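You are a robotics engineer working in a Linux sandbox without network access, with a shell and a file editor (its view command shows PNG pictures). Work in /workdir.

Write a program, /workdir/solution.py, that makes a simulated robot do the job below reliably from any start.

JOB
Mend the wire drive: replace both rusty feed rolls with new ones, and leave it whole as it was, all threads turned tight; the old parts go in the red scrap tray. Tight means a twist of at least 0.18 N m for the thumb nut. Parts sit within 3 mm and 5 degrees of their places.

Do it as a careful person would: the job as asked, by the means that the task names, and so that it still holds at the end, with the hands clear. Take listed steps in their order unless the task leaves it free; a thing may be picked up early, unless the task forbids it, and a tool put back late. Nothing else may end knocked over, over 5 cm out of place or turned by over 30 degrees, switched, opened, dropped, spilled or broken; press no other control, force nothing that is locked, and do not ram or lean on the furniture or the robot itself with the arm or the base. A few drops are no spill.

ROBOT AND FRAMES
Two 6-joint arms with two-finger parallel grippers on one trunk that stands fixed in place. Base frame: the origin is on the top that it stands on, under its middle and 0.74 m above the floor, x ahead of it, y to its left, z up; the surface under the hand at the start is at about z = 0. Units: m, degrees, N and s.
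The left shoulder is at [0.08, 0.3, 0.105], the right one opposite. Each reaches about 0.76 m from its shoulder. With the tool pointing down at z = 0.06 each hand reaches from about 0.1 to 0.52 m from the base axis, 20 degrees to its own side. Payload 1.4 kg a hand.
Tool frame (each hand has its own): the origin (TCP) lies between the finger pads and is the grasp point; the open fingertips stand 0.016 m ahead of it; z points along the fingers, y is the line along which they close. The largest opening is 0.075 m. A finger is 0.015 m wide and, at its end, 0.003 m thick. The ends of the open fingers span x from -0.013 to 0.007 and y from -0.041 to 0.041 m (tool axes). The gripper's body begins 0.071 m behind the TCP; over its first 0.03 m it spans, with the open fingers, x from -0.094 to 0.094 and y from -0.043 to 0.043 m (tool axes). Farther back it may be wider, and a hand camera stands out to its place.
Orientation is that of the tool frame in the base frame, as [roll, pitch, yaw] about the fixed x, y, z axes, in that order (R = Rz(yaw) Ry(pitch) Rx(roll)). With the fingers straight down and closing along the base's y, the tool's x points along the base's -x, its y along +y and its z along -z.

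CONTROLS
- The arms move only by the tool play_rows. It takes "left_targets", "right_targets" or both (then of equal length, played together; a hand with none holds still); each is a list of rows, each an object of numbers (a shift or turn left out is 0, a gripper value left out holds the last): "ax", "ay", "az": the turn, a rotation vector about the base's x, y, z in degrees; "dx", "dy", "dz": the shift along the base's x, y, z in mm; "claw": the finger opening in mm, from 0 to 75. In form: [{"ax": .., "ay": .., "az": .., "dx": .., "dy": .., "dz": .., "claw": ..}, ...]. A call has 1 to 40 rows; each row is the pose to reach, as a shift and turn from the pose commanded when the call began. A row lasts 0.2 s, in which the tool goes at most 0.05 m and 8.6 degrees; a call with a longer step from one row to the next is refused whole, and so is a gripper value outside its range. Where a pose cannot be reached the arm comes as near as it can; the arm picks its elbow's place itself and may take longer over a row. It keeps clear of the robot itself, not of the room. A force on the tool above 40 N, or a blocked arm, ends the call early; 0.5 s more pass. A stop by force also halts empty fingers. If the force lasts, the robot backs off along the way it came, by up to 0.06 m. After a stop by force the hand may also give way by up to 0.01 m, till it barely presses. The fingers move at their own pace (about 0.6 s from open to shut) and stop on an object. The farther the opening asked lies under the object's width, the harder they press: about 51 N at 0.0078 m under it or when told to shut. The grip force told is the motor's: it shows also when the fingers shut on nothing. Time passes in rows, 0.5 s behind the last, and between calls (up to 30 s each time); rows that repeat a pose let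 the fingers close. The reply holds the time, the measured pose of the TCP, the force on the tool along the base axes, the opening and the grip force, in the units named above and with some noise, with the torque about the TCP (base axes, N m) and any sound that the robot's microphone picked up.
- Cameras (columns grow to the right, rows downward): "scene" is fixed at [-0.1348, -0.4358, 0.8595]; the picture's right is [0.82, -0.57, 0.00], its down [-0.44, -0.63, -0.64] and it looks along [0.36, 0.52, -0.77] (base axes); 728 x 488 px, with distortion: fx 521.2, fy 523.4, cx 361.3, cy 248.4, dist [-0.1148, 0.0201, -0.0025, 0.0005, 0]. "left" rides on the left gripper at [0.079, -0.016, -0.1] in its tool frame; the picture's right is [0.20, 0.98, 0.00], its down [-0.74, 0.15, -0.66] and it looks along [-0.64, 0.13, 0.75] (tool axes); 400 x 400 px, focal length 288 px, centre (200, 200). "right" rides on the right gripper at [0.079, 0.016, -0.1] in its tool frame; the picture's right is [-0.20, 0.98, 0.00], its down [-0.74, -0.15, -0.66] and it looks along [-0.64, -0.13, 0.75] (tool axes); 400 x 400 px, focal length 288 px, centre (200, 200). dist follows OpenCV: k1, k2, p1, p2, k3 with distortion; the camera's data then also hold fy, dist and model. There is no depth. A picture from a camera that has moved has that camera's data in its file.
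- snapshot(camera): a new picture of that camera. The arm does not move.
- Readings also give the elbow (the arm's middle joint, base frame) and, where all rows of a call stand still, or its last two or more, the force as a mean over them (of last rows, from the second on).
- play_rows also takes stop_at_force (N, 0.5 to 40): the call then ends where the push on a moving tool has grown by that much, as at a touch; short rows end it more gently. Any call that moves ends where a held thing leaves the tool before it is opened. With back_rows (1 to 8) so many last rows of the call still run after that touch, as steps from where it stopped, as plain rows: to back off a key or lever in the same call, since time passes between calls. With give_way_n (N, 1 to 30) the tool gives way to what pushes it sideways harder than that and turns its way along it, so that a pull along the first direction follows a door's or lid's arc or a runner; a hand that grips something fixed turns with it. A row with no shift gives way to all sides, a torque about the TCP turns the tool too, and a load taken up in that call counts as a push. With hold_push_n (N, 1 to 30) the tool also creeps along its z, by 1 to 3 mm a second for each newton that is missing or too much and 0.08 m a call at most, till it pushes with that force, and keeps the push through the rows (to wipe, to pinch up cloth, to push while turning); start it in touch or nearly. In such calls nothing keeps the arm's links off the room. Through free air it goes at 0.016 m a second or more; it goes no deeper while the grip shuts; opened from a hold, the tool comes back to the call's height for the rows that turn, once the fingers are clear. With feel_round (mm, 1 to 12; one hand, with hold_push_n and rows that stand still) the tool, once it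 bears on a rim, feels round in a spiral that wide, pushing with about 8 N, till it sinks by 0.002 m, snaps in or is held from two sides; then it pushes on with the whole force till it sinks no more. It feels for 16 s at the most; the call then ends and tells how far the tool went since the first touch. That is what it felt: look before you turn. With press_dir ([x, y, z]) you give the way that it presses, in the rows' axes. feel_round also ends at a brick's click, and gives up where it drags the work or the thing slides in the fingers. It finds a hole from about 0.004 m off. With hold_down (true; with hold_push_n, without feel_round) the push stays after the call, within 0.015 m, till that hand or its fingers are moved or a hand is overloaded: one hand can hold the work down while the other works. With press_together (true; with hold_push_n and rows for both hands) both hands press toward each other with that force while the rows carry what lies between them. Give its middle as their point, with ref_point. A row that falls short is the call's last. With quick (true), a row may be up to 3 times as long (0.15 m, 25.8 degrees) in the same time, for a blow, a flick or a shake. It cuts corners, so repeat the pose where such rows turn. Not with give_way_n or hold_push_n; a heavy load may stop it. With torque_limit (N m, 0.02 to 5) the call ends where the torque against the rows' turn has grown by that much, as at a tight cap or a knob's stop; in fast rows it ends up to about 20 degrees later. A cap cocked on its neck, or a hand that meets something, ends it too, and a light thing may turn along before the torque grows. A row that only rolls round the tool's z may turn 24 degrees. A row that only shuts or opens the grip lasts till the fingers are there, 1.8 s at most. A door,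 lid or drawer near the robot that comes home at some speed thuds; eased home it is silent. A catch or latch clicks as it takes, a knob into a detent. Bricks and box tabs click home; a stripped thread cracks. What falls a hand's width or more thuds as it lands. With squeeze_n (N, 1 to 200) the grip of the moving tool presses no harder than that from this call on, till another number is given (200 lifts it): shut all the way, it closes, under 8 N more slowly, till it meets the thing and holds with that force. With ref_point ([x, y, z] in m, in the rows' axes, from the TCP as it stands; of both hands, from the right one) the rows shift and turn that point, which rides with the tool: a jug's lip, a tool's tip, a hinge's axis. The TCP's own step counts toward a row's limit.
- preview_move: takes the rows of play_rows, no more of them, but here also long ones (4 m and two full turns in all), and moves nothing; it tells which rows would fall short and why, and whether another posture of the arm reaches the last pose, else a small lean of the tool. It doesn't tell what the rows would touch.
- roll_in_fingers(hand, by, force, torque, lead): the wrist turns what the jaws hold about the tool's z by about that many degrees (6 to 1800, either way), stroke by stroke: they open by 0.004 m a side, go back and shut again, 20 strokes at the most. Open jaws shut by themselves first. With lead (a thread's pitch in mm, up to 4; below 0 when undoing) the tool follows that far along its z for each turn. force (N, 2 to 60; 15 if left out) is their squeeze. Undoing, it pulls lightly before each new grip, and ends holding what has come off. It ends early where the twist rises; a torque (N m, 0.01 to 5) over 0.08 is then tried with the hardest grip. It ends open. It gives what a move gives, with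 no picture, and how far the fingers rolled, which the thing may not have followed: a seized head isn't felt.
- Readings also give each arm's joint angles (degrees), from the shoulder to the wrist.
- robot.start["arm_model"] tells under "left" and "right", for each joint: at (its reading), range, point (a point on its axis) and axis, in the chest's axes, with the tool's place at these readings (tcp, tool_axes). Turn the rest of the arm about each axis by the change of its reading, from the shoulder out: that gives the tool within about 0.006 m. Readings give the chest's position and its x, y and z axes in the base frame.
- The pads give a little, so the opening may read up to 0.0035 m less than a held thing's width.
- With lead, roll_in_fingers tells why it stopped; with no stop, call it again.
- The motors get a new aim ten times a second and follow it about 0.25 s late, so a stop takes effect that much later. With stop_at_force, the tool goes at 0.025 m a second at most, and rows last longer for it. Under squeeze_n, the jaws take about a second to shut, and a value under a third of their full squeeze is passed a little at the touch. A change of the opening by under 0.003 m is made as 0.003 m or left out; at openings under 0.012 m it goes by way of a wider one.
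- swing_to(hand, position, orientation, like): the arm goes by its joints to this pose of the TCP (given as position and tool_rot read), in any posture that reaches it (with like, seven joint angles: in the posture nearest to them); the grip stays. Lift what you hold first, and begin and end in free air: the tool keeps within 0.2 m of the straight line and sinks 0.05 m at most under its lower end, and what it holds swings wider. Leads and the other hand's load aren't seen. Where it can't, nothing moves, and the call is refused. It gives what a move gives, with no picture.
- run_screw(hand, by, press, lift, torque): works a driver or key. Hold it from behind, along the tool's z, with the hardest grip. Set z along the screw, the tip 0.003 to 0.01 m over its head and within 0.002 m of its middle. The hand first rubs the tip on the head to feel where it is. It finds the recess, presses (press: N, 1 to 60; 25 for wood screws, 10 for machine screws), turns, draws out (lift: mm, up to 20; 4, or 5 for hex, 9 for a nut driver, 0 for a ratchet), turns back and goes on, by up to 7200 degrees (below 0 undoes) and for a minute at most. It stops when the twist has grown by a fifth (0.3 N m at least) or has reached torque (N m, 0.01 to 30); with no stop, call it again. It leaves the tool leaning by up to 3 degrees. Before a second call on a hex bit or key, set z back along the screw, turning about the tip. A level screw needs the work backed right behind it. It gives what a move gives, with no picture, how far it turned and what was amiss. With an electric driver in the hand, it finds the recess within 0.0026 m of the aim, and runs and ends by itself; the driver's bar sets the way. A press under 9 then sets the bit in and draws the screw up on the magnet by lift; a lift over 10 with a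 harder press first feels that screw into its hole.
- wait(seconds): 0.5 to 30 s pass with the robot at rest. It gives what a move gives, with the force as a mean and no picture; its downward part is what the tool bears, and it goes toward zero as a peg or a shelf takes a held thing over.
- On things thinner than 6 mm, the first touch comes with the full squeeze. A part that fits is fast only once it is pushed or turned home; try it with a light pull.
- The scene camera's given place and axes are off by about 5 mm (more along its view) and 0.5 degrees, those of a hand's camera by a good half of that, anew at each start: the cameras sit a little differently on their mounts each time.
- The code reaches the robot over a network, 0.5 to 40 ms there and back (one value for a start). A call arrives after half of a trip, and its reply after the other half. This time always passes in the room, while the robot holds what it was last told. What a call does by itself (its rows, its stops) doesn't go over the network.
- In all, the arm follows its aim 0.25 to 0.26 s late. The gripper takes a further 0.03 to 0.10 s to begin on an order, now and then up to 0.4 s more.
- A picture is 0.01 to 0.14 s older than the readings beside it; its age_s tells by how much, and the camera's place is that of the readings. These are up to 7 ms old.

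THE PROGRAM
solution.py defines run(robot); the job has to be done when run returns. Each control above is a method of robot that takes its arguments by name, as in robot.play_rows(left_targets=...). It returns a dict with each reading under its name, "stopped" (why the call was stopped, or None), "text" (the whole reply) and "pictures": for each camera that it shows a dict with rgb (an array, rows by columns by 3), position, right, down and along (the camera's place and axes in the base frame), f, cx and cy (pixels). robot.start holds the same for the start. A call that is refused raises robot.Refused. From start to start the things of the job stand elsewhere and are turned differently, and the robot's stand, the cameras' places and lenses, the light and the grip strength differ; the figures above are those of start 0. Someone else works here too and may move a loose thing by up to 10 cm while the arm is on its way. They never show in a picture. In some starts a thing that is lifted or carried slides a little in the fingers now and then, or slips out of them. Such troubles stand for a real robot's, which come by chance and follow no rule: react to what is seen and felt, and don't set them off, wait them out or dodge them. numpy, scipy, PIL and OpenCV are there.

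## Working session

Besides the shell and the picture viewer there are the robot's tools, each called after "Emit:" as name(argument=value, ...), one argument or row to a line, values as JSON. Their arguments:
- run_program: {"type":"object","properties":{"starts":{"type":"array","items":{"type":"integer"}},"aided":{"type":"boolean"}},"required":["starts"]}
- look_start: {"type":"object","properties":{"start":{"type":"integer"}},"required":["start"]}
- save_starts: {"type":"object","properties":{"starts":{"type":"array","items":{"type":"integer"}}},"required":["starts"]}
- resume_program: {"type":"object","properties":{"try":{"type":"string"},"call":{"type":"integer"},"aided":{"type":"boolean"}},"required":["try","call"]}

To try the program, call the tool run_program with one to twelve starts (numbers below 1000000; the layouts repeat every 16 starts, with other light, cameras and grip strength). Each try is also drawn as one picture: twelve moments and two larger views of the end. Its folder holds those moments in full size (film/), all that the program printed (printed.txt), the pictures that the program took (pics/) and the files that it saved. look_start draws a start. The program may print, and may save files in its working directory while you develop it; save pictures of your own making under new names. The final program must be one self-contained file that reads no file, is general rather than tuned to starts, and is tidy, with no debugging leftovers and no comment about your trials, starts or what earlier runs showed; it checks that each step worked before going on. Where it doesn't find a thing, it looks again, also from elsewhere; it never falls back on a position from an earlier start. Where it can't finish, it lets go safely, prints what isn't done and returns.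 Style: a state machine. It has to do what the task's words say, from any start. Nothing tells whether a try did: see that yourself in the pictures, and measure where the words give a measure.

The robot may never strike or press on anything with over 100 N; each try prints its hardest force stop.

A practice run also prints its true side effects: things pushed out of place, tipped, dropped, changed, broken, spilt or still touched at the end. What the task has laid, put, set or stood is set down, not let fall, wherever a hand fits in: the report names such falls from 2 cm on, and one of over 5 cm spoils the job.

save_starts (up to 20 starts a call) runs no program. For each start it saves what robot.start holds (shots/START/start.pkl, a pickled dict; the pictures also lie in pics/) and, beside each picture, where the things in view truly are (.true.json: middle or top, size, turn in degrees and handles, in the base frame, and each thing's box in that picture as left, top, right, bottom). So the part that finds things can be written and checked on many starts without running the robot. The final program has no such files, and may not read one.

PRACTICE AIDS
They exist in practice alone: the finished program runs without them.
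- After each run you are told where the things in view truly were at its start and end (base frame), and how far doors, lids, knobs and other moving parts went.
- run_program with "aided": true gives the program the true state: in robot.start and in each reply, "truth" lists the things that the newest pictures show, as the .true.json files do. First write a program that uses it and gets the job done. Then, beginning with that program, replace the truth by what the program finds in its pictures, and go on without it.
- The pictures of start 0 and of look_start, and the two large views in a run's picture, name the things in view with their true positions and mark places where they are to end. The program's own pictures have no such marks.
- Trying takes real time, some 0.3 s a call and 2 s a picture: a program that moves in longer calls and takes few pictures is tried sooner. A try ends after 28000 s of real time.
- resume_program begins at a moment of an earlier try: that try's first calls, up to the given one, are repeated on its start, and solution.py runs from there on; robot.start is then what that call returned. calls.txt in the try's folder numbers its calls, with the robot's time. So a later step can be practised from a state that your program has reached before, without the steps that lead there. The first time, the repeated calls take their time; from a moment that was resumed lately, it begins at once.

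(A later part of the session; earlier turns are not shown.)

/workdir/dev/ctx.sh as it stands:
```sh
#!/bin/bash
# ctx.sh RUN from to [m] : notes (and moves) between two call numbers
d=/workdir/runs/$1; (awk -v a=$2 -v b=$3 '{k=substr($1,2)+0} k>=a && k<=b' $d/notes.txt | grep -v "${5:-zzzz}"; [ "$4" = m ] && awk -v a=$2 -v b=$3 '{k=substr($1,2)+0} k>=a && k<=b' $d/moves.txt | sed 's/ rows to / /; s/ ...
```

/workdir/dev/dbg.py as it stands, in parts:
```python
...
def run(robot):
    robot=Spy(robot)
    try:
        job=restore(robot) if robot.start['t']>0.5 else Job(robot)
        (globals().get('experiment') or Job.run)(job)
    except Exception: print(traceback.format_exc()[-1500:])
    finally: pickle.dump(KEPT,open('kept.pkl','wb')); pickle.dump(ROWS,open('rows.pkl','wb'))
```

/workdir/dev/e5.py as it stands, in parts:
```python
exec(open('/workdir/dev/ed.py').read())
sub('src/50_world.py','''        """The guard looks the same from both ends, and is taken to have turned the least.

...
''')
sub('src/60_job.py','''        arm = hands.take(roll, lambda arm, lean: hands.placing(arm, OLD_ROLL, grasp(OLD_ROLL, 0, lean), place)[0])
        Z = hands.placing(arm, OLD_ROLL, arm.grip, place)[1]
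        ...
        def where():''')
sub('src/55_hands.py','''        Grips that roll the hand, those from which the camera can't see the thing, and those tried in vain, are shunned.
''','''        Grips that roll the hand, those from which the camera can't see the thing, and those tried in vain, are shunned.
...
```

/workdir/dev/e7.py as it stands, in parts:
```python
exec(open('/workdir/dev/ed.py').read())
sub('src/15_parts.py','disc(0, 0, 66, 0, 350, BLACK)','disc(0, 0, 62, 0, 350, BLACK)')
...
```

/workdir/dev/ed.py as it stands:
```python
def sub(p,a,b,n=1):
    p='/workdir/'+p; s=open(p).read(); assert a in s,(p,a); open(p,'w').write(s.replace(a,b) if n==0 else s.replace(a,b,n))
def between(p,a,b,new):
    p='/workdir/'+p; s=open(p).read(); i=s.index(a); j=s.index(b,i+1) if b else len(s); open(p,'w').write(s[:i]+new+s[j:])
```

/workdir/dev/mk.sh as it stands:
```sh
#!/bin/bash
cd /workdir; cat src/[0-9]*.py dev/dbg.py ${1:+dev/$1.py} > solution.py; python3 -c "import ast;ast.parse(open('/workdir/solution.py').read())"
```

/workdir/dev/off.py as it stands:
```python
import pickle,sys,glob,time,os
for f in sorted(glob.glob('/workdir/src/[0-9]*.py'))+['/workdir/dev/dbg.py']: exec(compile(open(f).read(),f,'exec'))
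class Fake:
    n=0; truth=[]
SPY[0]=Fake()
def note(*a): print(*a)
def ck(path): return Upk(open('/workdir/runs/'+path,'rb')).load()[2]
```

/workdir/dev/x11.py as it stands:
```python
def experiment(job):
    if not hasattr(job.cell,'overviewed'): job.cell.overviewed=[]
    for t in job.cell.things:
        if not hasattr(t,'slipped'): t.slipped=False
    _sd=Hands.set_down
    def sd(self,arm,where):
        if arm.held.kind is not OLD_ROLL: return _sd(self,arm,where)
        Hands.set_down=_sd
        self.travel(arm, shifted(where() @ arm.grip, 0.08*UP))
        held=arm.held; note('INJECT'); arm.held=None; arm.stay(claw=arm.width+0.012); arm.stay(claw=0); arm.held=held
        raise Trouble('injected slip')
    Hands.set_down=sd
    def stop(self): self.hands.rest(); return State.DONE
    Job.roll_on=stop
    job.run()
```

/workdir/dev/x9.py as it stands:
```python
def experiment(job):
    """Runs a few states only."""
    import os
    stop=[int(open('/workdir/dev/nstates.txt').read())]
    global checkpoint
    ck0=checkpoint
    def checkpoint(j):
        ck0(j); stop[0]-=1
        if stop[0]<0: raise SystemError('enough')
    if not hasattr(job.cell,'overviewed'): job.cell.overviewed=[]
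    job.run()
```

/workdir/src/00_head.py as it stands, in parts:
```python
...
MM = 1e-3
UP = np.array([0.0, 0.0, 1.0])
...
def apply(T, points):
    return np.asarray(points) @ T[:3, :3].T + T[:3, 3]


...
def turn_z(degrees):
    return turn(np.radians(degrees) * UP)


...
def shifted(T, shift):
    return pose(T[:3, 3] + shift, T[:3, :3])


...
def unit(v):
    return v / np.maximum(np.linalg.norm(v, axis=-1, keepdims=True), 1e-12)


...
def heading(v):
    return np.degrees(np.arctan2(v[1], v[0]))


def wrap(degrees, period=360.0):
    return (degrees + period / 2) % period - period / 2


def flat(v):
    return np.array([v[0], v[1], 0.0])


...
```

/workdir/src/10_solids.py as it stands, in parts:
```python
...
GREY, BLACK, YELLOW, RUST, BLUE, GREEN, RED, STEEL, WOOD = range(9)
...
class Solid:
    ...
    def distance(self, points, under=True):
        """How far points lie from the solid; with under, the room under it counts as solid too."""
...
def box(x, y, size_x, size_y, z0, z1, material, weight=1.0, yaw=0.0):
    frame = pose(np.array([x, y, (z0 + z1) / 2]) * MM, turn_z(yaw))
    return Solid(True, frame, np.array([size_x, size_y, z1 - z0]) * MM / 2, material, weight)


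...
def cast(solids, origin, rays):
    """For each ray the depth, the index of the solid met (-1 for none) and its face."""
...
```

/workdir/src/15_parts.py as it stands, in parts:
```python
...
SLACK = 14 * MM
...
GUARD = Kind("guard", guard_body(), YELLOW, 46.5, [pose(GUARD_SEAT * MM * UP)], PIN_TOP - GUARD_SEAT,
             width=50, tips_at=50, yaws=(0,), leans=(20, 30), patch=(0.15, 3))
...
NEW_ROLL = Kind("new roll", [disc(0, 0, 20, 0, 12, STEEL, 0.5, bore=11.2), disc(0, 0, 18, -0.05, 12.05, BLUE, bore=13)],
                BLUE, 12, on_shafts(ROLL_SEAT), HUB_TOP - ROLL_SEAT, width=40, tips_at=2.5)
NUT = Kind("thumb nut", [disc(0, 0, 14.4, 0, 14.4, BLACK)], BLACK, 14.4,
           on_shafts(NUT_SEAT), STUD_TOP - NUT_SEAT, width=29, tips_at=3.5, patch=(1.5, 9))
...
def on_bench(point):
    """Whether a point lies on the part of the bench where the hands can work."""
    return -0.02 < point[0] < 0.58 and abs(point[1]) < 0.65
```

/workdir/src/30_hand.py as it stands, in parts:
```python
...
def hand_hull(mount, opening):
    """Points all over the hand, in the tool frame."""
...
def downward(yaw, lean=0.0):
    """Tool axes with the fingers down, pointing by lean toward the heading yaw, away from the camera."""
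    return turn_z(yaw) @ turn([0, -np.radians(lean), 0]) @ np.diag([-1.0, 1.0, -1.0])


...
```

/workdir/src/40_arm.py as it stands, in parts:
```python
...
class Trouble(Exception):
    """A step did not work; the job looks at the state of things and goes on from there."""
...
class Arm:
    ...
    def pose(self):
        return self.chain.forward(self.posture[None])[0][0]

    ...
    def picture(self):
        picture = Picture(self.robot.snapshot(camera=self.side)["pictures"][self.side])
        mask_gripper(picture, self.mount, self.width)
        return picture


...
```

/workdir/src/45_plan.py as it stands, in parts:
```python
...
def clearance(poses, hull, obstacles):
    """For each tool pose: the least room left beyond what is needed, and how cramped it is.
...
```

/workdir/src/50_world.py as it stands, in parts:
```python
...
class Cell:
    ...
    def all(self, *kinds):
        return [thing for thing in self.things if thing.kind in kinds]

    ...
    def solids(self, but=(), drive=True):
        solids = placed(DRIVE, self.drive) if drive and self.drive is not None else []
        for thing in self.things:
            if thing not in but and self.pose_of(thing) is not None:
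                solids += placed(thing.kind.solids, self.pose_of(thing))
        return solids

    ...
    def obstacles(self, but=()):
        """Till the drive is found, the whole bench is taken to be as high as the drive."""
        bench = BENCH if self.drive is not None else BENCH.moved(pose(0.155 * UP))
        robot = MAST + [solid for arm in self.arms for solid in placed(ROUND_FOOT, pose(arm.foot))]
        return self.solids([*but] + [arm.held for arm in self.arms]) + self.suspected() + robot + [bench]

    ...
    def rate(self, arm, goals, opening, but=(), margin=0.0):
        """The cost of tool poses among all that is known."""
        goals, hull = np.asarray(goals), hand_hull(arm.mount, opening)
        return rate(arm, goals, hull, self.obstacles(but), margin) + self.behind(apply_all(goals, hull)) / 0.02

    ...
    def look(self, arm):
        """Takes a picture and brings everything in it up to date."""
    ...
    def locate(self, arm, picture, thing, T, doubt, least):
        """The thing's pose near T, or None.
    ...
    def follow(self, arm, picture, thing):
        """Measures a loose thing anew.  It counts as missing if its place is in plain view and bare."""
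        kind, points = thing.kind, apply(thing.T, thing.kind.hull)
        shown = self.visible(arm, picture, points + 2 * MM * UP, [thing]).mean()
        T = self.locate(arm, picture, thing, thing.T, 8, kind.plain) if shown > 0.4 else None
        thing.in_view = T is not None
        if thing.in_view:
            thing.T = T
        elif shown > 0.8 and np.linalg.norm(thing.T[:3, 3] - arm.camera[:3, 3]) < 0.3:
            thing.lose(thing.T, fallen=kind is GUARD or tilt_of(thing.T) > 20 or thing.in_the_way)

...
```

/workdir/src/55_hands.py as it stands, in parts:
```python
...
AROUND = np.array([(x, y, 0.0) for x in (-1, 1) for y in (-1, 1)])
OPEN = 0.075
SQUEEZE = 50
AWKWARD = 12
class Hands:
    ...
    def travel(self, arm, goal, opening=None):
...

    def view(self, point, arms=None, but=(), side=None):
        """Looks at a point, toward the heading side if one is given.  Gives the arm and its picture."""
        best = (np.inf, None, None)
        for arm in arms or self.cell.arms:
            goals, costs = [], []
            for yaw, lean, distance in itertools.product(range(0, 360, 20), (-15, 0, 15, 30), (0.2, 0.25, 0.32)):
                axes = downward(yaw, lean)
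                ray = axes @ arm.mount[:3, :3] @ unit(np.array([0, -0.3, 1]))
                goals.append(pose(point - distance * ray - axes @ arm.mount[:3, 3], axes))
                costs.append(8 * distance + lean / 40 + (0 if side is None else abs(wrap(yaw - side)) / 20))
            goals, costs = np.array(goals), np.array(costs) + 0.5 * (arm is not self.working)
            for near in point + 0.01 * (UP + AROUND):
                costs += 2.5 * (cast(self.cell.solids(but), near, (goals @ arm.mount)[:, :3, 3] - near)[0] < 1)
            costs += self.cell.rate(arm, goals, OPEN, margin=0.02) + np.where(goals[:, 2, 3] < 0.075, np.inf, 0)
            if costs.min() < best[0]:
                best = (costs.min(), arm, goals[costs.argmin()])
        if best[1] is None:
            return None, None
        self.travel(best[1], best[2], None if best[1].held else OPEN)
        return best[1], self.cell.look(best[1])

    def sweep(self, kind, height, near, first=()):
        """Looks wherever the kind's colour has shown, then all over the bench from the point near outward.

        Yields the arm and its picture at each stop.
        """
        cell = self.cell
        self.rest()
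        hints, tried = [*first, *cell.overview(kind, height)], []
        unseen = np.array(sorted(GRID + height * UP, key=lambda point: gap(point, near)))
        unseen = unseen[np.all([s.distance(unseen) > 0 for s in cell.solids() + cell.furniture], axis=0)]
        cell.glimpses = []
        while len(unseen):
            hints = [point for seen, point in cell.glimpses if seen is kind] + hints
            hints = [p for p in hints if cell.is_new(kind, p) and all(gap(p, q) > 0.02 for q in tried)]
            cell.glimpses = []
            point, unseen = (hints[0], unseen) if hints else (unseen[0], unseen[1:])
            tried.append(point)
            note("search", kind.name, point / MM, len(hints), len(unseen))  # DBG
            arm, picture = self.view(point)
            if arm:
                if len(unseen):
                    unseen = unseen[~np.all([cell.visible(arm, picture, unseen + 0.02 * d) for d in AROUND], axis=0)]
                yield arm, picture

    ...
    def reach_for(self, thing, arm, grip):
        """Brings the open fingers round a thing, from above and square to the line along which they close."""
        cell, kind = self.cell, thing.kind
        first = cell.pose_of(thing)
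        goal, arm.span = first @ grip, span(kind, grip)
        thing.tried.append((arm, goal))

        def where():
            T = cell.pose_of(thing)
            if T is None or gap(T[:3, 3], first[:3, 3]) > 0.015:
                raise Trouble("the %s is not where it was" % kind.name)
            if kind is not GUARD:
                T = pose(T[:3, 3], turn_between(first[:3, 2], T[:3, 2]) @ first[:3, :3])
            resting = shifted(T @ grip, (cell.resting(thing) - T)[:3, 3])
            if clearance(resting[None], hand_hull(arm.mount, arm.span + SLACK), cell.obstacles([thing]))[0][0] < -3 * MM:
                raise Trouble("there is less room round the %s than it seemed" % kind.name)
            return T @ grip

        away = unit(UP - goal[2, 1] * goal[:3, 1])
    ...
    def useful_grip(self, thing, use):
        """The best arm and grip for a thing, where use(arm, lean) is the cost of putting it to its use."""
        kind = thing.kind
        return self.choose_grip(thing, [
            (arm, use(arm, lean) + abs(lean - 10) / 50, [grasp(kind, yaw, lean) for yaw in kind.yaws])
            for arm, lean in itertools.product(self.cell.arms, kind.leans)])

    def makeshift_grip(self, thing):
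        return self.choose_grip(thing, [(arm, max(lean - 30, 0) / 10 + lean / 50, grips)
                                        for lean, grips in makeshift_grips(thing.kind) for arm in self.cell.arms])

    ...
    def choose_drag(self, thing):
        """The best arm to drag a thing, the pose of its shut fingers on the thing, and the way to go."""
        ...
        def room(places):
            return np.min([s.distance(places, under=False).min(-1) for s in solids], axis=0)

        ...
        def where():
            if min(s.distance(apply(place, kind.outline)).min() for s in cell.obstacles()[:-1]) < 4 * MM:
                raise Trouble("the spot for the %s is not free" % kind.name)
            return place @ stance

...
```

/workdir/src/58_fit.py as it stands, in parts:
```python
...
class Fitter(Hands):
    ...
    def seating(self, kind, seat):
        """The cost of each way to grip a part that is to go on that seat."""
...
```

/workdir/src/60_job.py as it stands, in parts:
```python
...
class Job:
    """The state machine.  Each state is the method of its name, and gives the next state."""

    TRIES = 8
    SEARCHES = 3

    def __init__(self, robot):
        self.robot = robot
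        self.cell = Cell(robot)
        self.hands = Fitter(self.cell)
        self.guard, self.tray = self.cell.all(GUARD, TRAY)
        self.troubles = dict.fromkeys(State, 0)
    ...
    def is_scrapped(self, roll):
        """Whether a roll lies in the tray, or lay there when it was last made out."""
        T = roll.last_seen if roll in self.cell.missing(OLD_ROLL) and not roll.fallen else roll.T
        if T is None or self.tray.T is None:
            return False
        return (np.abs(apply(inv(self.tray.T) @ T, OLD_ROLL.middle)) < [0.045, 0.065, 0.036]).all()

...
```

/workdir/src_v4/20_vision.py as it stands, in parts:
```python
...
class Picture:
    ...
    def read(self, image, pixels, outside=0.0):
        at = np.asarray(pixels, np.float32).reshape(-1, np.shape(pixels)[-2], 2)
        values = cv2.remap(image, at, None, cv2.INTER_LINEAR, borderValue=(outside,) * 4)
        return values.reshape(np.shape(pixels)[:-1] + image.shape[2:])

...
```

```bash
cd /workdir; dev/ctx.sh 047_start203 54 316 - "drive\|lower z" | grep "guard" | grep -v search | sed 's/  */ /g' | cut -c1-150 | head -8; dev/ctx.sh 047_start203 961 990 - "drive\|lower z" | grep "guard" | sed 's/  */ /g; s/\([0-9]\.[0-9][0-9]\)[0-9]*/\1/g' | cut -c1-150 | head -12; grep search runs/047_start203/notes.txt | head -4; python3 dev/pic.py 047_start203 4 330 54 58 60 963
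```

```text
#68 recognise guard 0.43 0.50 t152 h104 | 0.03 0.56 t16 h-48 at [555.7 129.9 18.9] tilt 152 err [422.7 -56.1 -13.1] t146
#75 recognise guard -0.60 0.54 t130 h-164 | -0.81 0.52 t52 h3 at [523.9 -109. -9.9] tilt 130 err [390.9 -295. -41.9] t146
#82 recognise guard 0.35 0.44 t73 h-13 | 0.03 0.53 t114 h-178 at [559.4 36.9 1.3] tilt 73 err [426.4 -149.1 -30.7] t146
#92 recognise guard 0.93 0.56 t169 h168 | 0.69 0.56 t14 h20 at [559.3 64.2 45.3] tilt 169 err [426.3 -121.8 13.3] t146
#120 recognise guard 0.83 0.55 t123 h155 | 0.59 0.53 t59 h-26 at [533.6 185.5 43.9] tilt 123 err [400.6 -0.5 11.9] t146
#240 locate guard 0.38 58 at [555.4 -10.7 10.2] tilt 2 err [422.4 -196.7 -21.8] t146
#240 locate guard 0.31 48 at [494.7 197.6 28.4] tilt 0 err [361.7 11.6 -3.6] t146
#240 locate guard 0.18 39 at [471.9 -109.1 11.1] tilt 3 err [338.9 -295.1 -20.9] t146
#961 grip for guard inf None
#961 grip for guard inf None
#961 drag guard 3.03 ('left', array([95. , 183.2, 82.2]), array([19.8, 16.6, -96.6]), np.float64(-20.85), array([-46. , -38.6, 0. ]))
#963 locate guard 0.59 124 at [113. 193.2 13. ] tilt 33 err [-20. 7.2 -19. ] t146
#963 TROUBLE GUARD_ON the guard is not where it was
#967 locate guard 0.62 126 at [114.2 192.7 12.4] tilt 33 err [-18.8 6.7 -19.6] t146
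#967 grip for guard inf None
#967 grip for guard inf None
#967 drag guard 2.95 ('left', array([91.4, 183.5, 81.9]), array([19.8, 16.6, -96.6]), np.float64(179.01), array([-46. , -38.6, 0. ]))
#971 locate guard 0.69 137 at [112.2 183. -18.3] tilt 0 err [-20.8 -3. -50.3] t146
#5 search guard [181.4 104.2 124.5] 2 364
#22 search scrap tray [263.3 398.5  18. ] 1 347
#24 search scrap tray [140. 120.  18.] 0 328
#26 search scrap tray [282.4 371.7  18. ] 1 315
```

View /workdir/dev/m.png

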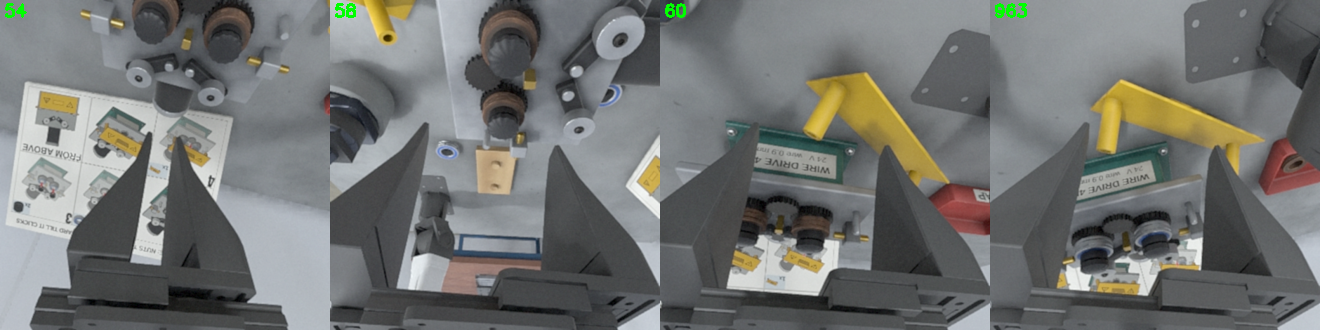

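```bash
cd /workdir; cat > dev/t32.py <<'E'
exec(open('/workdir/dev/off.py').read())
for c in sys.argv[1:]:
    job=ck(c); cell=job.cell; h=job.hands
    for t in cell.things: t.slipped=False
    h.travel=lambda arm,goal,o=None: None
    cell.look=lambda arm: 1
    t0=time.time()
    for x in np.arange(0.0,0.56,0.05)[::-1]:
        row=''
        for y in np.arange(0.64,-0.65,-0.04):
            p=np.array([x,y,0.01])
            if min(s.distance(p) for s in cell.solids()+cell.furniture)<0: row+='#'; continue
            if x>0.27 and abs(y)<0.5: row+=' '; continue
            arm=h.view(p)[0]; row+='X' if arm is None else '.'
        print('%.2f'%x,row)
    print(time.time()-t0)
E
python3 dev/t32.py 047_start203/ck_54.pkl
```

```text
0.55 ....                         ....
0.50 ....                         ....
0.45 ....                         ....
0.40 ....                         ....
0.35 ....         ###             ....
0.30 ....    #   ####             ....
0.25 ........#...####.................
0.20 .........X.X####.................
0.15 .......XXXXXX...........XX.......
0.10 ......XX##XXX......#...#XX.......
0.05 ......XX##XXXX.........##XX......
0.00 .......XXX.X...###....XXXX.......
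35.75715374946594
```

```bash
cd /workdir; python3 - <<'E'
exec(open('dev/ed.py').read())
between('src/55_hands.py','    def view(self, point','    def sweep(','''    def viewpoints(self, arm, point, aims, but, side):
        """Tool poses that have the point at one of the aims in the picture, and the cost of each."""
        goals, costs = [], []
        for yaw, lean, distance, aim in itertools.product(range(0, 360, 20), (-15, 0, 15, 30), (0.2, 0.25, 0.32), aims):
            axes = downward(yaw, lean)
            ray = axes @ arm.mount[:3, :3] @ unit(np.array([*aim, 1]))
            goals.append(pose(point - distance * ray - axes @ arm.mount[:3, 3], axes))
            costs.append(8 * distance + lean / 40 + (0 if side is None else abs(wrap(yaw - side)) / 20))
        goals, costs = np.array(goals), np.array(costs) + 0.5 * (arm is not self.working)
        for near in point + 0.01 * (UP + AROUND):
            costs += 2.5 * (cast(self.cell.solids(but), near, (goals @ arm.mount)[:, :3, 3] - near)[0] < 1)
        return goals, costs + self.cell.rate(arm, goals, OPEN, margin=0.02) + np.where(goals[:, 2, 3] < 0.075, np.inf, 0)

    def view(self, point, arms=None, but=(), side=None):
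        """Looks at a point, toward the heading side if one is given.  Gives the arm and its picture."""
        best = (np.inf, None, None)
        for aims in AIMS:
            for arm in arms or self.cell.arms:
                goals, costs = self.viewpoints(arm, point, aims, but, side)
                if costs.min() < best[0]:
                    best = (costs.min(), arm, goals[costs.argmin()])
            if best[0] < AWKWARD:
                break
        if best[1] is None:
            return None, None
        self.travel(best[1], best[2], None if best[1].held else OPEN)
        return best[1], self.cell.look(best[1])

''')
sub('src/55_hands.py','''OPEN = 0.075
''','''# Where a point is to show in a hand's picture (right and down, in focal lengths): at best, and if need be.
AIMS = ([(0, -0.3)], [(0, -0.52), (-0.42, -0.35), (0.42, -0.35), (0, 0)])
OPEN = 0.075
''')
E
python3 dev/t32.py 047_start203/ck_54.pkl
```

```text
0.55 ....                         ....
0.50 ....                         ....
0.45 ....                         ....
0.40 ....                         ....
0.35 ....         ###             ....
0.30 ....    #   ####             ....
0.25 ........#...####.................
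0.20 ............####.................
0.15 .................................
0.10 ........##.........#...#.........
0.05 ........##.............##........
0.00 ...............###...............
57.32935667037964
```

```bash
cd /workdir; python3 - <<'E'
exec(open('dev/ed.py').read())
sub('src/55_hands.py','''            resting = shifted(T @ grip, (cell.resting(thing) - T)[:3, 3])
            if clearance(resting[None], hand_hull(arm.mount, arm.span + SLACK), cell.obstacles([thing]))[0][0] < -3 * MM:
                raise Trouble("there is less room round the %s than it seemed" % kind.name)
            return T @ grip
''','''            ways = np.array([T @ grip, shifted(goal, apply(T, kind.middle) - apply(first, kind.middle))])
            resting = pose((cell.resting(thing) - T)[:3, 3]) @ ways[:1 if kind is GUARD else 2]
            fits = clearance(resting, hand_hull(arm.mount, arm.span + SLACK), cell.obstacles([thing]))[0] > -3 * MM
            if not fits.any():
                raise Trouble("there is less room round the %s than it seemed" % kind.name)
            return ways[fits.argmax()]
''')
sub('src/55_hands.py','''        """Brings the open fingers round a thing, from above and square to the line along which they close."""
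''','''        """Brings the open fingers round a thing, from above and square to the line along which they close.

        The hand follows the thing's tilt as that is measured anew, as far as there is room.
        """
''')
sub('src/50_world.py','''        """Measures a loose thing anew.  It counts as missing if its place is in plain view and bare."""
''','''        """Measures a loose thing anew.  It counts as missing if its place is in plain view and bare.

        Of a guard that is being reached for, a sleeve is enough to go by.
        """
''')
sub('src/50_world.py','''        T = self.locate(arm, picture, thing, thing.T, 8, kind.plain) if shown > 0.4 else None
''','''        enough = 0.08 if kind is GUARD and thing.tried else 0.4
        T = self.locate(arm, picture, thing, thing.T, 8, kind.plain) if shown > enough else None
''')
sub('src/60_job.py','[0.045, 0.065, 0.036]','[0.053, 0.073, 0.031]')
sub('src/60_job.py','TRIES = 8','TRIES = 12')
E
dev/mk.sh x9; echo 3 > dev/nstates.txt; grep "STATE" runs/047_start202/notes.txt | tail -22 | head -4
```

```text
#540 STATE TIGHTEN t=853 cpu=118
#611 STATE NUT_ON t=964 cpu=123
#641 STATE TIGHTEN t=1004 cpu=127
#704 STATE GUARD_ON t=1106 cpu=130
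```

Emit:
resume_program(
  try="047_start202",
  call=704,
  aided=true,
)

```text
start 202: the program ran to its end; ended at 1328 s after 149 calls; force stops 0; side effects: wd worn0 was dropped, not set down; picture: runs/048_start202/film.png
truly, at the start (base frame, m): new feed roll middle [0.183, -0.173, 0.006], turned -104.0 degrees; new feed roll middle [0.427, -0.313, 0.006], turned 27.0 degrees; roll guard middle [0.288, -0.1, 0.111], turned -90.0 degrees; scrap top [0.37, 0.2, 0.004], turned -90.0 degrees; red scrap tray middle [0.37, 0.2, 0.015], turned -90.0 degrees; peg board middle [0.3, -0.37, 0.01], turned -90.0 degrees; leaflet middle [0.617, -0.047, 0.133], turned -93.0 degrees
truly, at the end (base frame, m): roll guard middle [0.288, -0.1, 0.111], turned 90.0 degrees; rusty feed roll middle [0.37, 0.232, 0.01], turned 156.0 degrees; rusty feed roll middle [0.372, 0.17, 0.01], turned 30.0 degrees; scrap top [0.371, 0.2, 0.004], turned -90.0 degrees; peg board middle [0.299, -0.372, 0.01], turned -90.0 degrees; red scrap tray middle [0.371, 0.2, 0.015], turned -90.0 degrees
restored (np.float64(0.00019999999999997797), '/workdir/runs/047_start202/ck_704.pkl', 704)
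Traceback (most recent call last):
  File "solution.py", line 2566, in run
    (globals().get('experiment') or Job.run)(job)
    ~~~~~~~~~~~~~~~~~~~~~~~~~~~~~~~~~~~~~~~~^^^^^
  File "solution.py", line 2579, in experiment
    job.run()
    ~~~~~~~^^
  File "solution.py", line 2276, in run
    checkpoint(self)  # DBG
    ~~~~~~~~~~^^^^^^
  File "solution.py", line 2577, in checkpoint
    if stop[0]<0: raise SystemError('enough')
                  ^^^^^^^^^^^^^^^^^^^^^^^^^^^
SystemError: enough
```

```bash
cd /workdir; grep "STATE\|TROUBLE\|grip for guard\|locate guard\|recognise guard\|park\|grip 0" runs/048_start202/notes.txt | sed 's/  */ /g; s/\([0-9]\.[0-9][0-9]\)[0-9]*/\1/g' | grep -v "inf None" | cut -c1-125 | head -30
```

```text
#704 STATE GUARD_ON t=1106 cpu=3
#704 grip for guard 10.84 ('right', 'rel lean 110', 'world lean 37', 'heading -5', 0.01)
#706 locate guard 0.83 63 at [ 384.5 -379.6 31.8] tilt 149 err [ 8.5 -4.6 -0.2] t146
#713 locate guard 0.77 154 at [ 382.3 -380.5 34.8] tilt 148 err [ 6.3 -5.5 2.8] t146
#717 locate guard 0.80 156 at [ 384.8 -379.9 32.6] tilt 148 err [ 8.8 -4.9 0.6] t146
#724 grip 0.65 123 [-1.8 0.1 -1.2 0.8 1.5 0.3]
#724 park guard [ 220. -520. 0.] -123.78 tilt 69
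#726 grip 0.69 140 [ 1.8 -0.3 0.4 0.9 2.5 0.4]
#748 recognise guard 1.76 0.94 t57 h51 | 1.13 0.60 t123 h-129 at [ 218.8 -520.9 25.4] tilt 57 err [ 4.8 -3.9 0.4] t58
#748 grip for guard 1.08 ('right', 'rel lean 20', 'world lean 37', 'heading -129', 0.05)
#751 locate guard 0.82 240 at [ 218.5 -521.3 24.5] tilt 59 err [ 4.5 -4.3 -0.5] t58
#755 locate guard 0.80 303 at [ 218.3 -521.1 24.9] tilt 58 err [ 4.3 -4.1 -0.1] t58
#760 grip 0.81 313 [-0.3 -0.4 0.1 0.4 -0.3 0.2]
#760 park guard [ 320. -540. 0.] -112.63 tilt 0
#762 grip 0.82 317 [ 0.3 0.1 -0. 0.1 0.3 0. ]
#772 locate guard 0.85 279 at [ 319. -539.7 32.2] tilt 1 err [ 5. -2.7 -0.8] t0
#772 grip for guard 1.26 ('right', 'rel lean 20', 'world lean 20', 'heading -112', 0.05)
#774 locate guard 0.84 308 at [ 319.5 -541.8 32. ] tilt 1 err [ 5.5 -4.8 -1. ] t0
#780 locate guard 0.83 350 at [ 319.2 -542.3 31.9] tilt 2 err [ 5.2 -5.3 -1.1] t0
#787 grip 0.82 273 [-0.1 -0. -0.2 -0.4 0.2 -0.1]
#789 grip 0.83 269 [ 0.2 0.2 -0. 0.1 -0. 0.1]
#794 grip 0.83 273 [ 0. 0. -0. 0. 0. 0.]
#804 grip 0.83 272 [-0. 0. 0. 0. -0. 0.]
#807 grip 0.83 273 [-0. 0. 0. 0. 0. 0.]
#822 grip 0.83 272 [ 0. 0.1 -0.1 0. -0. -0. ]
#826 STATE PRESS_GUARD t=1290 cpu=35
#849 STATE INSPECT t=1314 cpu=41
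#853 STATE REPORT t=1328 cpu=43
```

```bash
cd /workdir; python3 - <<'E'
s=open('dev/x9.py').read().replace("    job.run()","    for t in job.cell.things:\n        if not hasattr(t,'slipped'): t.slipped=False\n    try: job.run()\n    except SystemError: pass")
open('dev/x9.py','w').write(s)
s=open('dev/x12.py').read().replace("    job.run()","    try: job.run()\n    except SystemError: print('time cap')").replace('>2000+','>2600+')
open('dev/x12.py','w').write(s)
E
dev/mk.sh x9; echo 2 > dev/nstates.txt; cat > dev/g.sh <<'E'
#!/bin/bash
# g.sh RUN [pattern] [n]
grep "STATE\|TROUBLE\|grip for\|recognise\|park\|drag\|INJECT [rgtn]${2:+\|$2}" /workdir/runs/$1/notes.txt | sed 's/np.float64//g; s/array//g; s/  */ /g; s/\([0-9]\.[0-9][0-9]\)[0-9]*/\1/g; s/ | .* at / at /; s/ cpu=.*//' | grep -v "inf None" | cut -c1-130 | head -${3:-30}
E
chmod +x dev/g.sh
```

```text
(no output)
```

Emit:
resume_program(
  try="047_start192",
  call=399,
  aided=true,
)

```text
start 192: the program ran to its end; ended at 910 s after 105 calls; force stops 0; side effects: none; picture: runs/049_start192/film.png
truly, at the start (base frame, m): new feed roll middle [0.147, -0.223, 0.006], turned -41.0 degrees; new feed roll middle [0.163, -0.049, 0.006], turned 6.0 degrees; roll guard middle [0.238, 0.0, 0.111], turned -90.0 degrees; scrap top [0.32, 0.3, 0.004], turned -90.0 degrees; red scrap tray middle [0.32, 0.3, 0.015], turned -90.0 degrees; peg board middle [0.25, -0.27, 0.01], turned -90.0 degrees; leaflet middle [0.625, 0.11, 0.133], turned -100.0 degrees
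truly, at the end (base frame, m): new feed roll middle [0.254, 0.033, 0.096], turned -146.0 degrees; new feed roll middle [0.254, -0.033, 0.096], turned -57.0 degrees; thumb nut middle [0.207, 0.499, 0.009], turned -91.0 degrees; thumb nut middle [0.255, -0.503, 0.009], turned 61.0 degrees; roll guard middle [0.391, 0.124, 0.032], turned -22.0 degrees; rusty feed roll middle [0.318, 0.332, 0.01], turned 59.0 degrees; rusty feed roll middle [0.319, 0.27, 0.01], turned -113.0 degrees; scrap top [0.32, 0.3, 0.004], turned -90.0 degrees; peg board middle [0.25, -0.27, 0.01], turned -90.0 degrees; red scrap tray middle [0.32, 0.3, 0.015], turned -90.0 degrees; leaflet middle [0.625, 0.11, 0.133], turned -100.0 degrees
restored (np.float64(9.999999999998899e-05), '/workdir/runs/047_start192/ck_399.pkl', 399)
```

Emit:
resume_program(
  try="047_start194",
  call=391,
  aided=true,
)

```text
start 194: the program ran to its end; ended at 751 s after 70 calls; force stops 0; side effects: wd worn1 was dropped, not set down; picture: runs/050_start194/film.png
truly, at the start (base frame, m): new feed roll middle [0.278, -0.081, 0.013], turned -5.0 degrees; new feed roll middle [0.101, 0.072, 0.006], turned 56.0 degrees; roll guard middle [0.188, 0.05, 0.111], turned -90.0 degrees; scrap top [0.27, 0.35, 0.004], turned -90.0 degrees; red scrap tray middle [0.27, 0.35, 0.015], turned -90.0 degrees; peg board middle [0.278, -0.174, 0.01], turned -67.0 degrees; leaflet middle [0.554, 0.157, 0.133], turned -88.0 degrees
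truly, at the end (base frame, m): new feed roll middle [0.204, 0.017, 0.096], turned -88.0 degrees; new feed roll middle [0.204, 0.083, 0.096], turned -21.0 degrees; thumb nut middle [0.204, 0.083, 0.116], turned 62.0 degrees; thumb nut middle [0.257, 0.53, 0.009], turned -89.0 degrees; roll guard middle [0.367, -0.199, 0.033], turned -117.0 degrees; rusty feed roll middle [0.271, 0.381, 0.01], turned -10.0 degrees; red scrap tray middle [0.27, 0.35, 0.015], turned -90.0 degrees; leaflet middle [0.554, 0.157, 0.133], turned -88.0 degrees
restored (np.float64(0.00010000000000000286), '/workdir/runs/047_start194/ck_391.pkl', 391)
```

```bash
cd /workdir; dev/g.sh 049_start192; dev/g.sh 050_start194 "locate new"; echo 100 > dev/nstates.txt
```

```text
#399 STATE ROLL_ON t=754
#399 drag new roll 3.20 ('right', ([ 165.3, -321.1, 24.1]), ([-12.3, 69.6, -70.7]), (17.10), ([ 10.4, -59.1, 0. ]))
#423 recognise new roll 1.78 0.93 t2 h-15 at [ 163.8 -349. 1. ] tilt 2 err [-15.2 2. -5. ] t0
#423 grip for new roll 7.45 ('right', 'rel lean 25', 'world lean 26', 'heading -67', 0.04)
#467 STATE ROLL_ON t=870
#467 grip for new roll 4.87 ('right', 'rel lean 0', 'world lean 0', 'heading -207', 0.04)
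#504 STATE NUT_ON t=910
#391 STATE ROLL_ON t=656
#391 grip for new roll 6.35 ('left', 'rel lean 25', 'world lean 8', 'heading -98', 0.04)
#393 locate new roll 0.68 47 at [278.7 -90.3 14. ] tilt 13 err [ 0.7 -9.3 1. ] t24
#397 locate new roll 0.62 57 at [277. -91.2 15.8] tilt 24 err [ -1. -10.2 2.8] t24
#400 locate new roll 0.60 42 at [279.2 -91.7 14.6] tilt 1 err [ 1.2 -10.7 1.6] t24
#404 locate new roll 0.62 44 at [279.1 -91.3 14.5] tilt 1 err [ 1.1 -10.3 1.5] t24
#431 STATE NUT_ON t=703
#431 grip for thumb nut 0.67 ('left', 'rel lean 0', 'world lean 0', 'heading 67', 0.02)
#461 STATE TIGHTEN t=752
```

Emit:
resume_program(
  try="047_start203",
  call=54,
  aided=true,
)

```text
start 203: the program ran to its end; ended at 1211 s after 684 calls; force stops 0; side effects: none; picture: runs/051_start203/film.png
truly, at the start (base frame, m): new feed roll middle [0.114, -0.105, 0.006], turned 7.0 degrees; new feed roll middle [0.336, 0.03, 0.006], turned -165.0 degrees; roll guard middle [0.188, 0.1, 0.111], turned -90.0 degrees; red scrap tray middle [0.27, 0.4, 0.015], turned -90.0 degrees; peg board middle [0.2, -0.17, 0.01], turned -90.0 degrees; leaflet middle [0.54, 0.025, 0.133], turned -82.0 degrees
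truly, at the end (base frame, m): roll guard middle [0.188, 0.1, 0.111], turned -90.0 degrees; rusty feed roll middle [0.27, 0.43, 0.01], turned -20.0 degrees; rusty feed roll middle [0.268, 0.37, 0.01], turned 31.0 degrees; scrap top [0.27, 0.4, 0.004], turned -90.0 degrees; red scrap tray middle [0.27, 0.4, 0.015], turned -90.0 degrees; peg board middle [0.2, -0.17, 0.01], turned -90.0 degrees
restored (np.float64(0.00020000000000000573), '/workdir/runs/047_start203/ck_54.pkl', 54)
done: rusty rolls in the tray, 2 of 2
done: new rolls on their shafts, 2 of 2
done: thumb nuts tight, 2 of 2
done: guard clicked home, 1 of 1
```

```bash
cd /workdir; dev/g.sh 051_start203 "" 200 | grep -i "guard\|TROUBLE" | head -30
```

```text
#64 recognise guard 1.81 0.98 t146 h143 at [129.9 186.1 36. ] tilt 146 err [-3.1 0.1 4. ] t146
#605 STATE GUARD_ON t=996
#605 grip for guard 11.82 ('left', 'rel lean 110', 'world lean 36', 'heading -38', 0.01)
#623 park guard [160. 500. 0.] 159.10 tilt 71
#646 recognise guard 1.76 0.94 t59 h-24 at [159. 503.9 25.2] tilt 59 err [-15. -2.1 0.2] t58
#646 grip for guard 1.16 ('left', 'rel lean 30', 'world lean 29', 'heading -24', 0.05)
#657 park guard [240. 260. 0.] -81.48 tilt 0
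#670 grip for guard 4.33 ('left', 'rel lean 20', 'world lean 20', 'heading -261', 0.05)
#716 STATE PRESS_GUARD t=1177
```

```bash
cd /workdir; cat > dev/t33.py <<'E'
exec(open('/workdir/dev/off.py').read())
import re as _re
def note(*a): pass
rng=np.random.default_rng(int(sys.argv[1]))
from collections import Counter
C=Counter()
for run in sys.argv[2:]:
    st=[(int(m[1]),m[2]) for m in _re.finditer(r'#(\d+) STATE (\w+)',open('/workdir/runs/%s/notes.txt'%run).read())]
    for name,kind,N in (('ROLL_ON',NEW_ROLL,10),('NUT_ON',NUT,4),('GUARD_ON',GUARD,4)):
        ns=[n for n,s in st if s==name]
        if not ns: continue
        job=ck('%s/ck_%d.pkl'%(run,ns[0])); cell=job.cell; h=job.hands
        if not hasattr(cell,'overviewed'): cell.overviewed=[]
        things=[t for t in cell.all(kind) if t.T is not None]
        if not things: continue
        use=h.seating(kind,0)
        import functools; use=functools.lru_cache(None)(use)
        for k in range(N):
            t=things[k%len(things)]; T0=t.T
            for _ in range(50):
                T=pose(flat(T0[:3,3])+turn_z(rng.uniform(0,360))@[rng.uniform(0.05,0.1),0,0],turn_z(heading(T0[:3,0])+rng.uniform(-40,40)))
                pts=apply(T,kind.hull)
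                sol=cell.solids([t])+cell.furniture+[box(*a.foot[:2]/MM,90,200,0,5,BLACK) for a in cell.arms]
                if min(s.distance(pts).min() for s in sol)>0.008 and on_bench(T[:3,3]): break
            t.T=T; t.tried=[]
            if h.useful_grip(t,use)[0]: r='direct'
            elif h.makeshift_grip(t)[0]: r='makeshift'
            else:
                try: h.choose_drag(t); r='drag'
                except Trouble: r='NONE'
            C[kind.name,r]+=1
            if r in('NONE','drag'): print(run,kind.name,r,T[:2,3]*1e3,'from',T0[:2,3]*1e3,flush=True)
            t.T=T0
print(sorted(C.items()))
E
(python3 dev/t33.py 1 031_start14{2,3,4,5,6,7,8,9} > dev/o1.txt 2>&1 &) ; python3 dev/t33.py 2 030_start1{34,35,36,37} 031_start1{40,41,50,51} > dev/o2.txt 2>&1; sleep 20; tail -n 14 dev/o1.txt dev/o2.txt | cut -c1-250; ls -d runs/03[01]*  | tr '\n' ' ' | sed 's#runs/##g'
```

```text
==> dev/o1.txt <==
Traceback (most recent call last):
  File "/workdir/dev/t33.py", line 8, in <module>
    st=[(int(m[1]),m[2]) for m in _re.finditer(r'#(\d+) STATE (\w+)',open('/workdir/runs/%s/notes.txt'%run).read())]
                                                                     ~~~~^^^^^^^^^^^^^^^^^^^^^^^^^^^^^^^^^^
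FileNotFoundError: [Errno 2] No such file or directory: '/workdir/runs/031_start142/notes.txt'

==> dev/o2.txt <==
Traceback (most recent call last):
  File "/workdir/dev/t33.py", line 8, in <module>
    st=[(int(m[1]),m[2]) for m in _re.finditer(r'#(\d+) STATE (\w+)',open('/workdir/runs/%s/notes.txt'%run).read())]
                                                                     ~~~~^^^^^^^^^^^^^^^^^^^^^^^^^^^^^^^^^^
FileNotFoundError: [Errno 2] No such file or directory: '/workdir/runs/030_start134/notes.txt'
030_start128 030_start129 030_start130 030_start131 030_start132 030_start133 030_start135 030_start136 030_start137 030_start139 030_start140 030_start142 031_start143 031_start144 031_start145 031_start146 031_start147 031_start149 031_start150 031_start152 031_start154 031_start155 031_start157 031_start162 
```

```bash
cd /workdir; (python3 dev/t33.py 1 031_start1{43,44,45,46,47,49,50,52} > dev/o1.txt 2>&1 &) ; timeout 560 python3 dev/t33.py 2 030_start1{32,35,37,39,40,42} 031_start1{54,57} > dev/o2.txt 2>&1; sleep 10; tail -n 14 dev/o1.txt dev/o2.txt | cut -c1-350
```

```text
==> dev/o1.txt <==
031_start146 new roll drag [133.1  20.7] from [108.6  67.8]
031_start146 new roll drag [110.3  14.6] from [108.6  67.8]

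==> dev/o2.txt <==
030_start140 new roll drag [ 147.  -319.3] from [ 240.4 -291.2]
[(('guard', 'direct'), 30), (('guard', 'makeshift'), 2), (('new roll', 'direct'), 79), (('new roll', 'drag'), 1), (('thumb nut', 'direct'), 30), (('thumb nut', 'makeshift'), 2)]
```

```bash
cd /workdir; sleep 45; cat dev/o1.txt | cut -c1-350; dev/mk.sh x12
```

```text
031_start146 new roll drag [133.1  20.7] from [108.6  67.8]
031_start146 new roll drag [110.3  14.6] from [108.6  67.8]
[(('guard', 'direct'), 29), (('guard', 'makeshift'), 3), (('new roll', 'direct'), 78), (('new roll', 'drag'), 2), (('thumb nut', 'direct'), 23), (('thumb nut', 'makeshift'), 9)]
```

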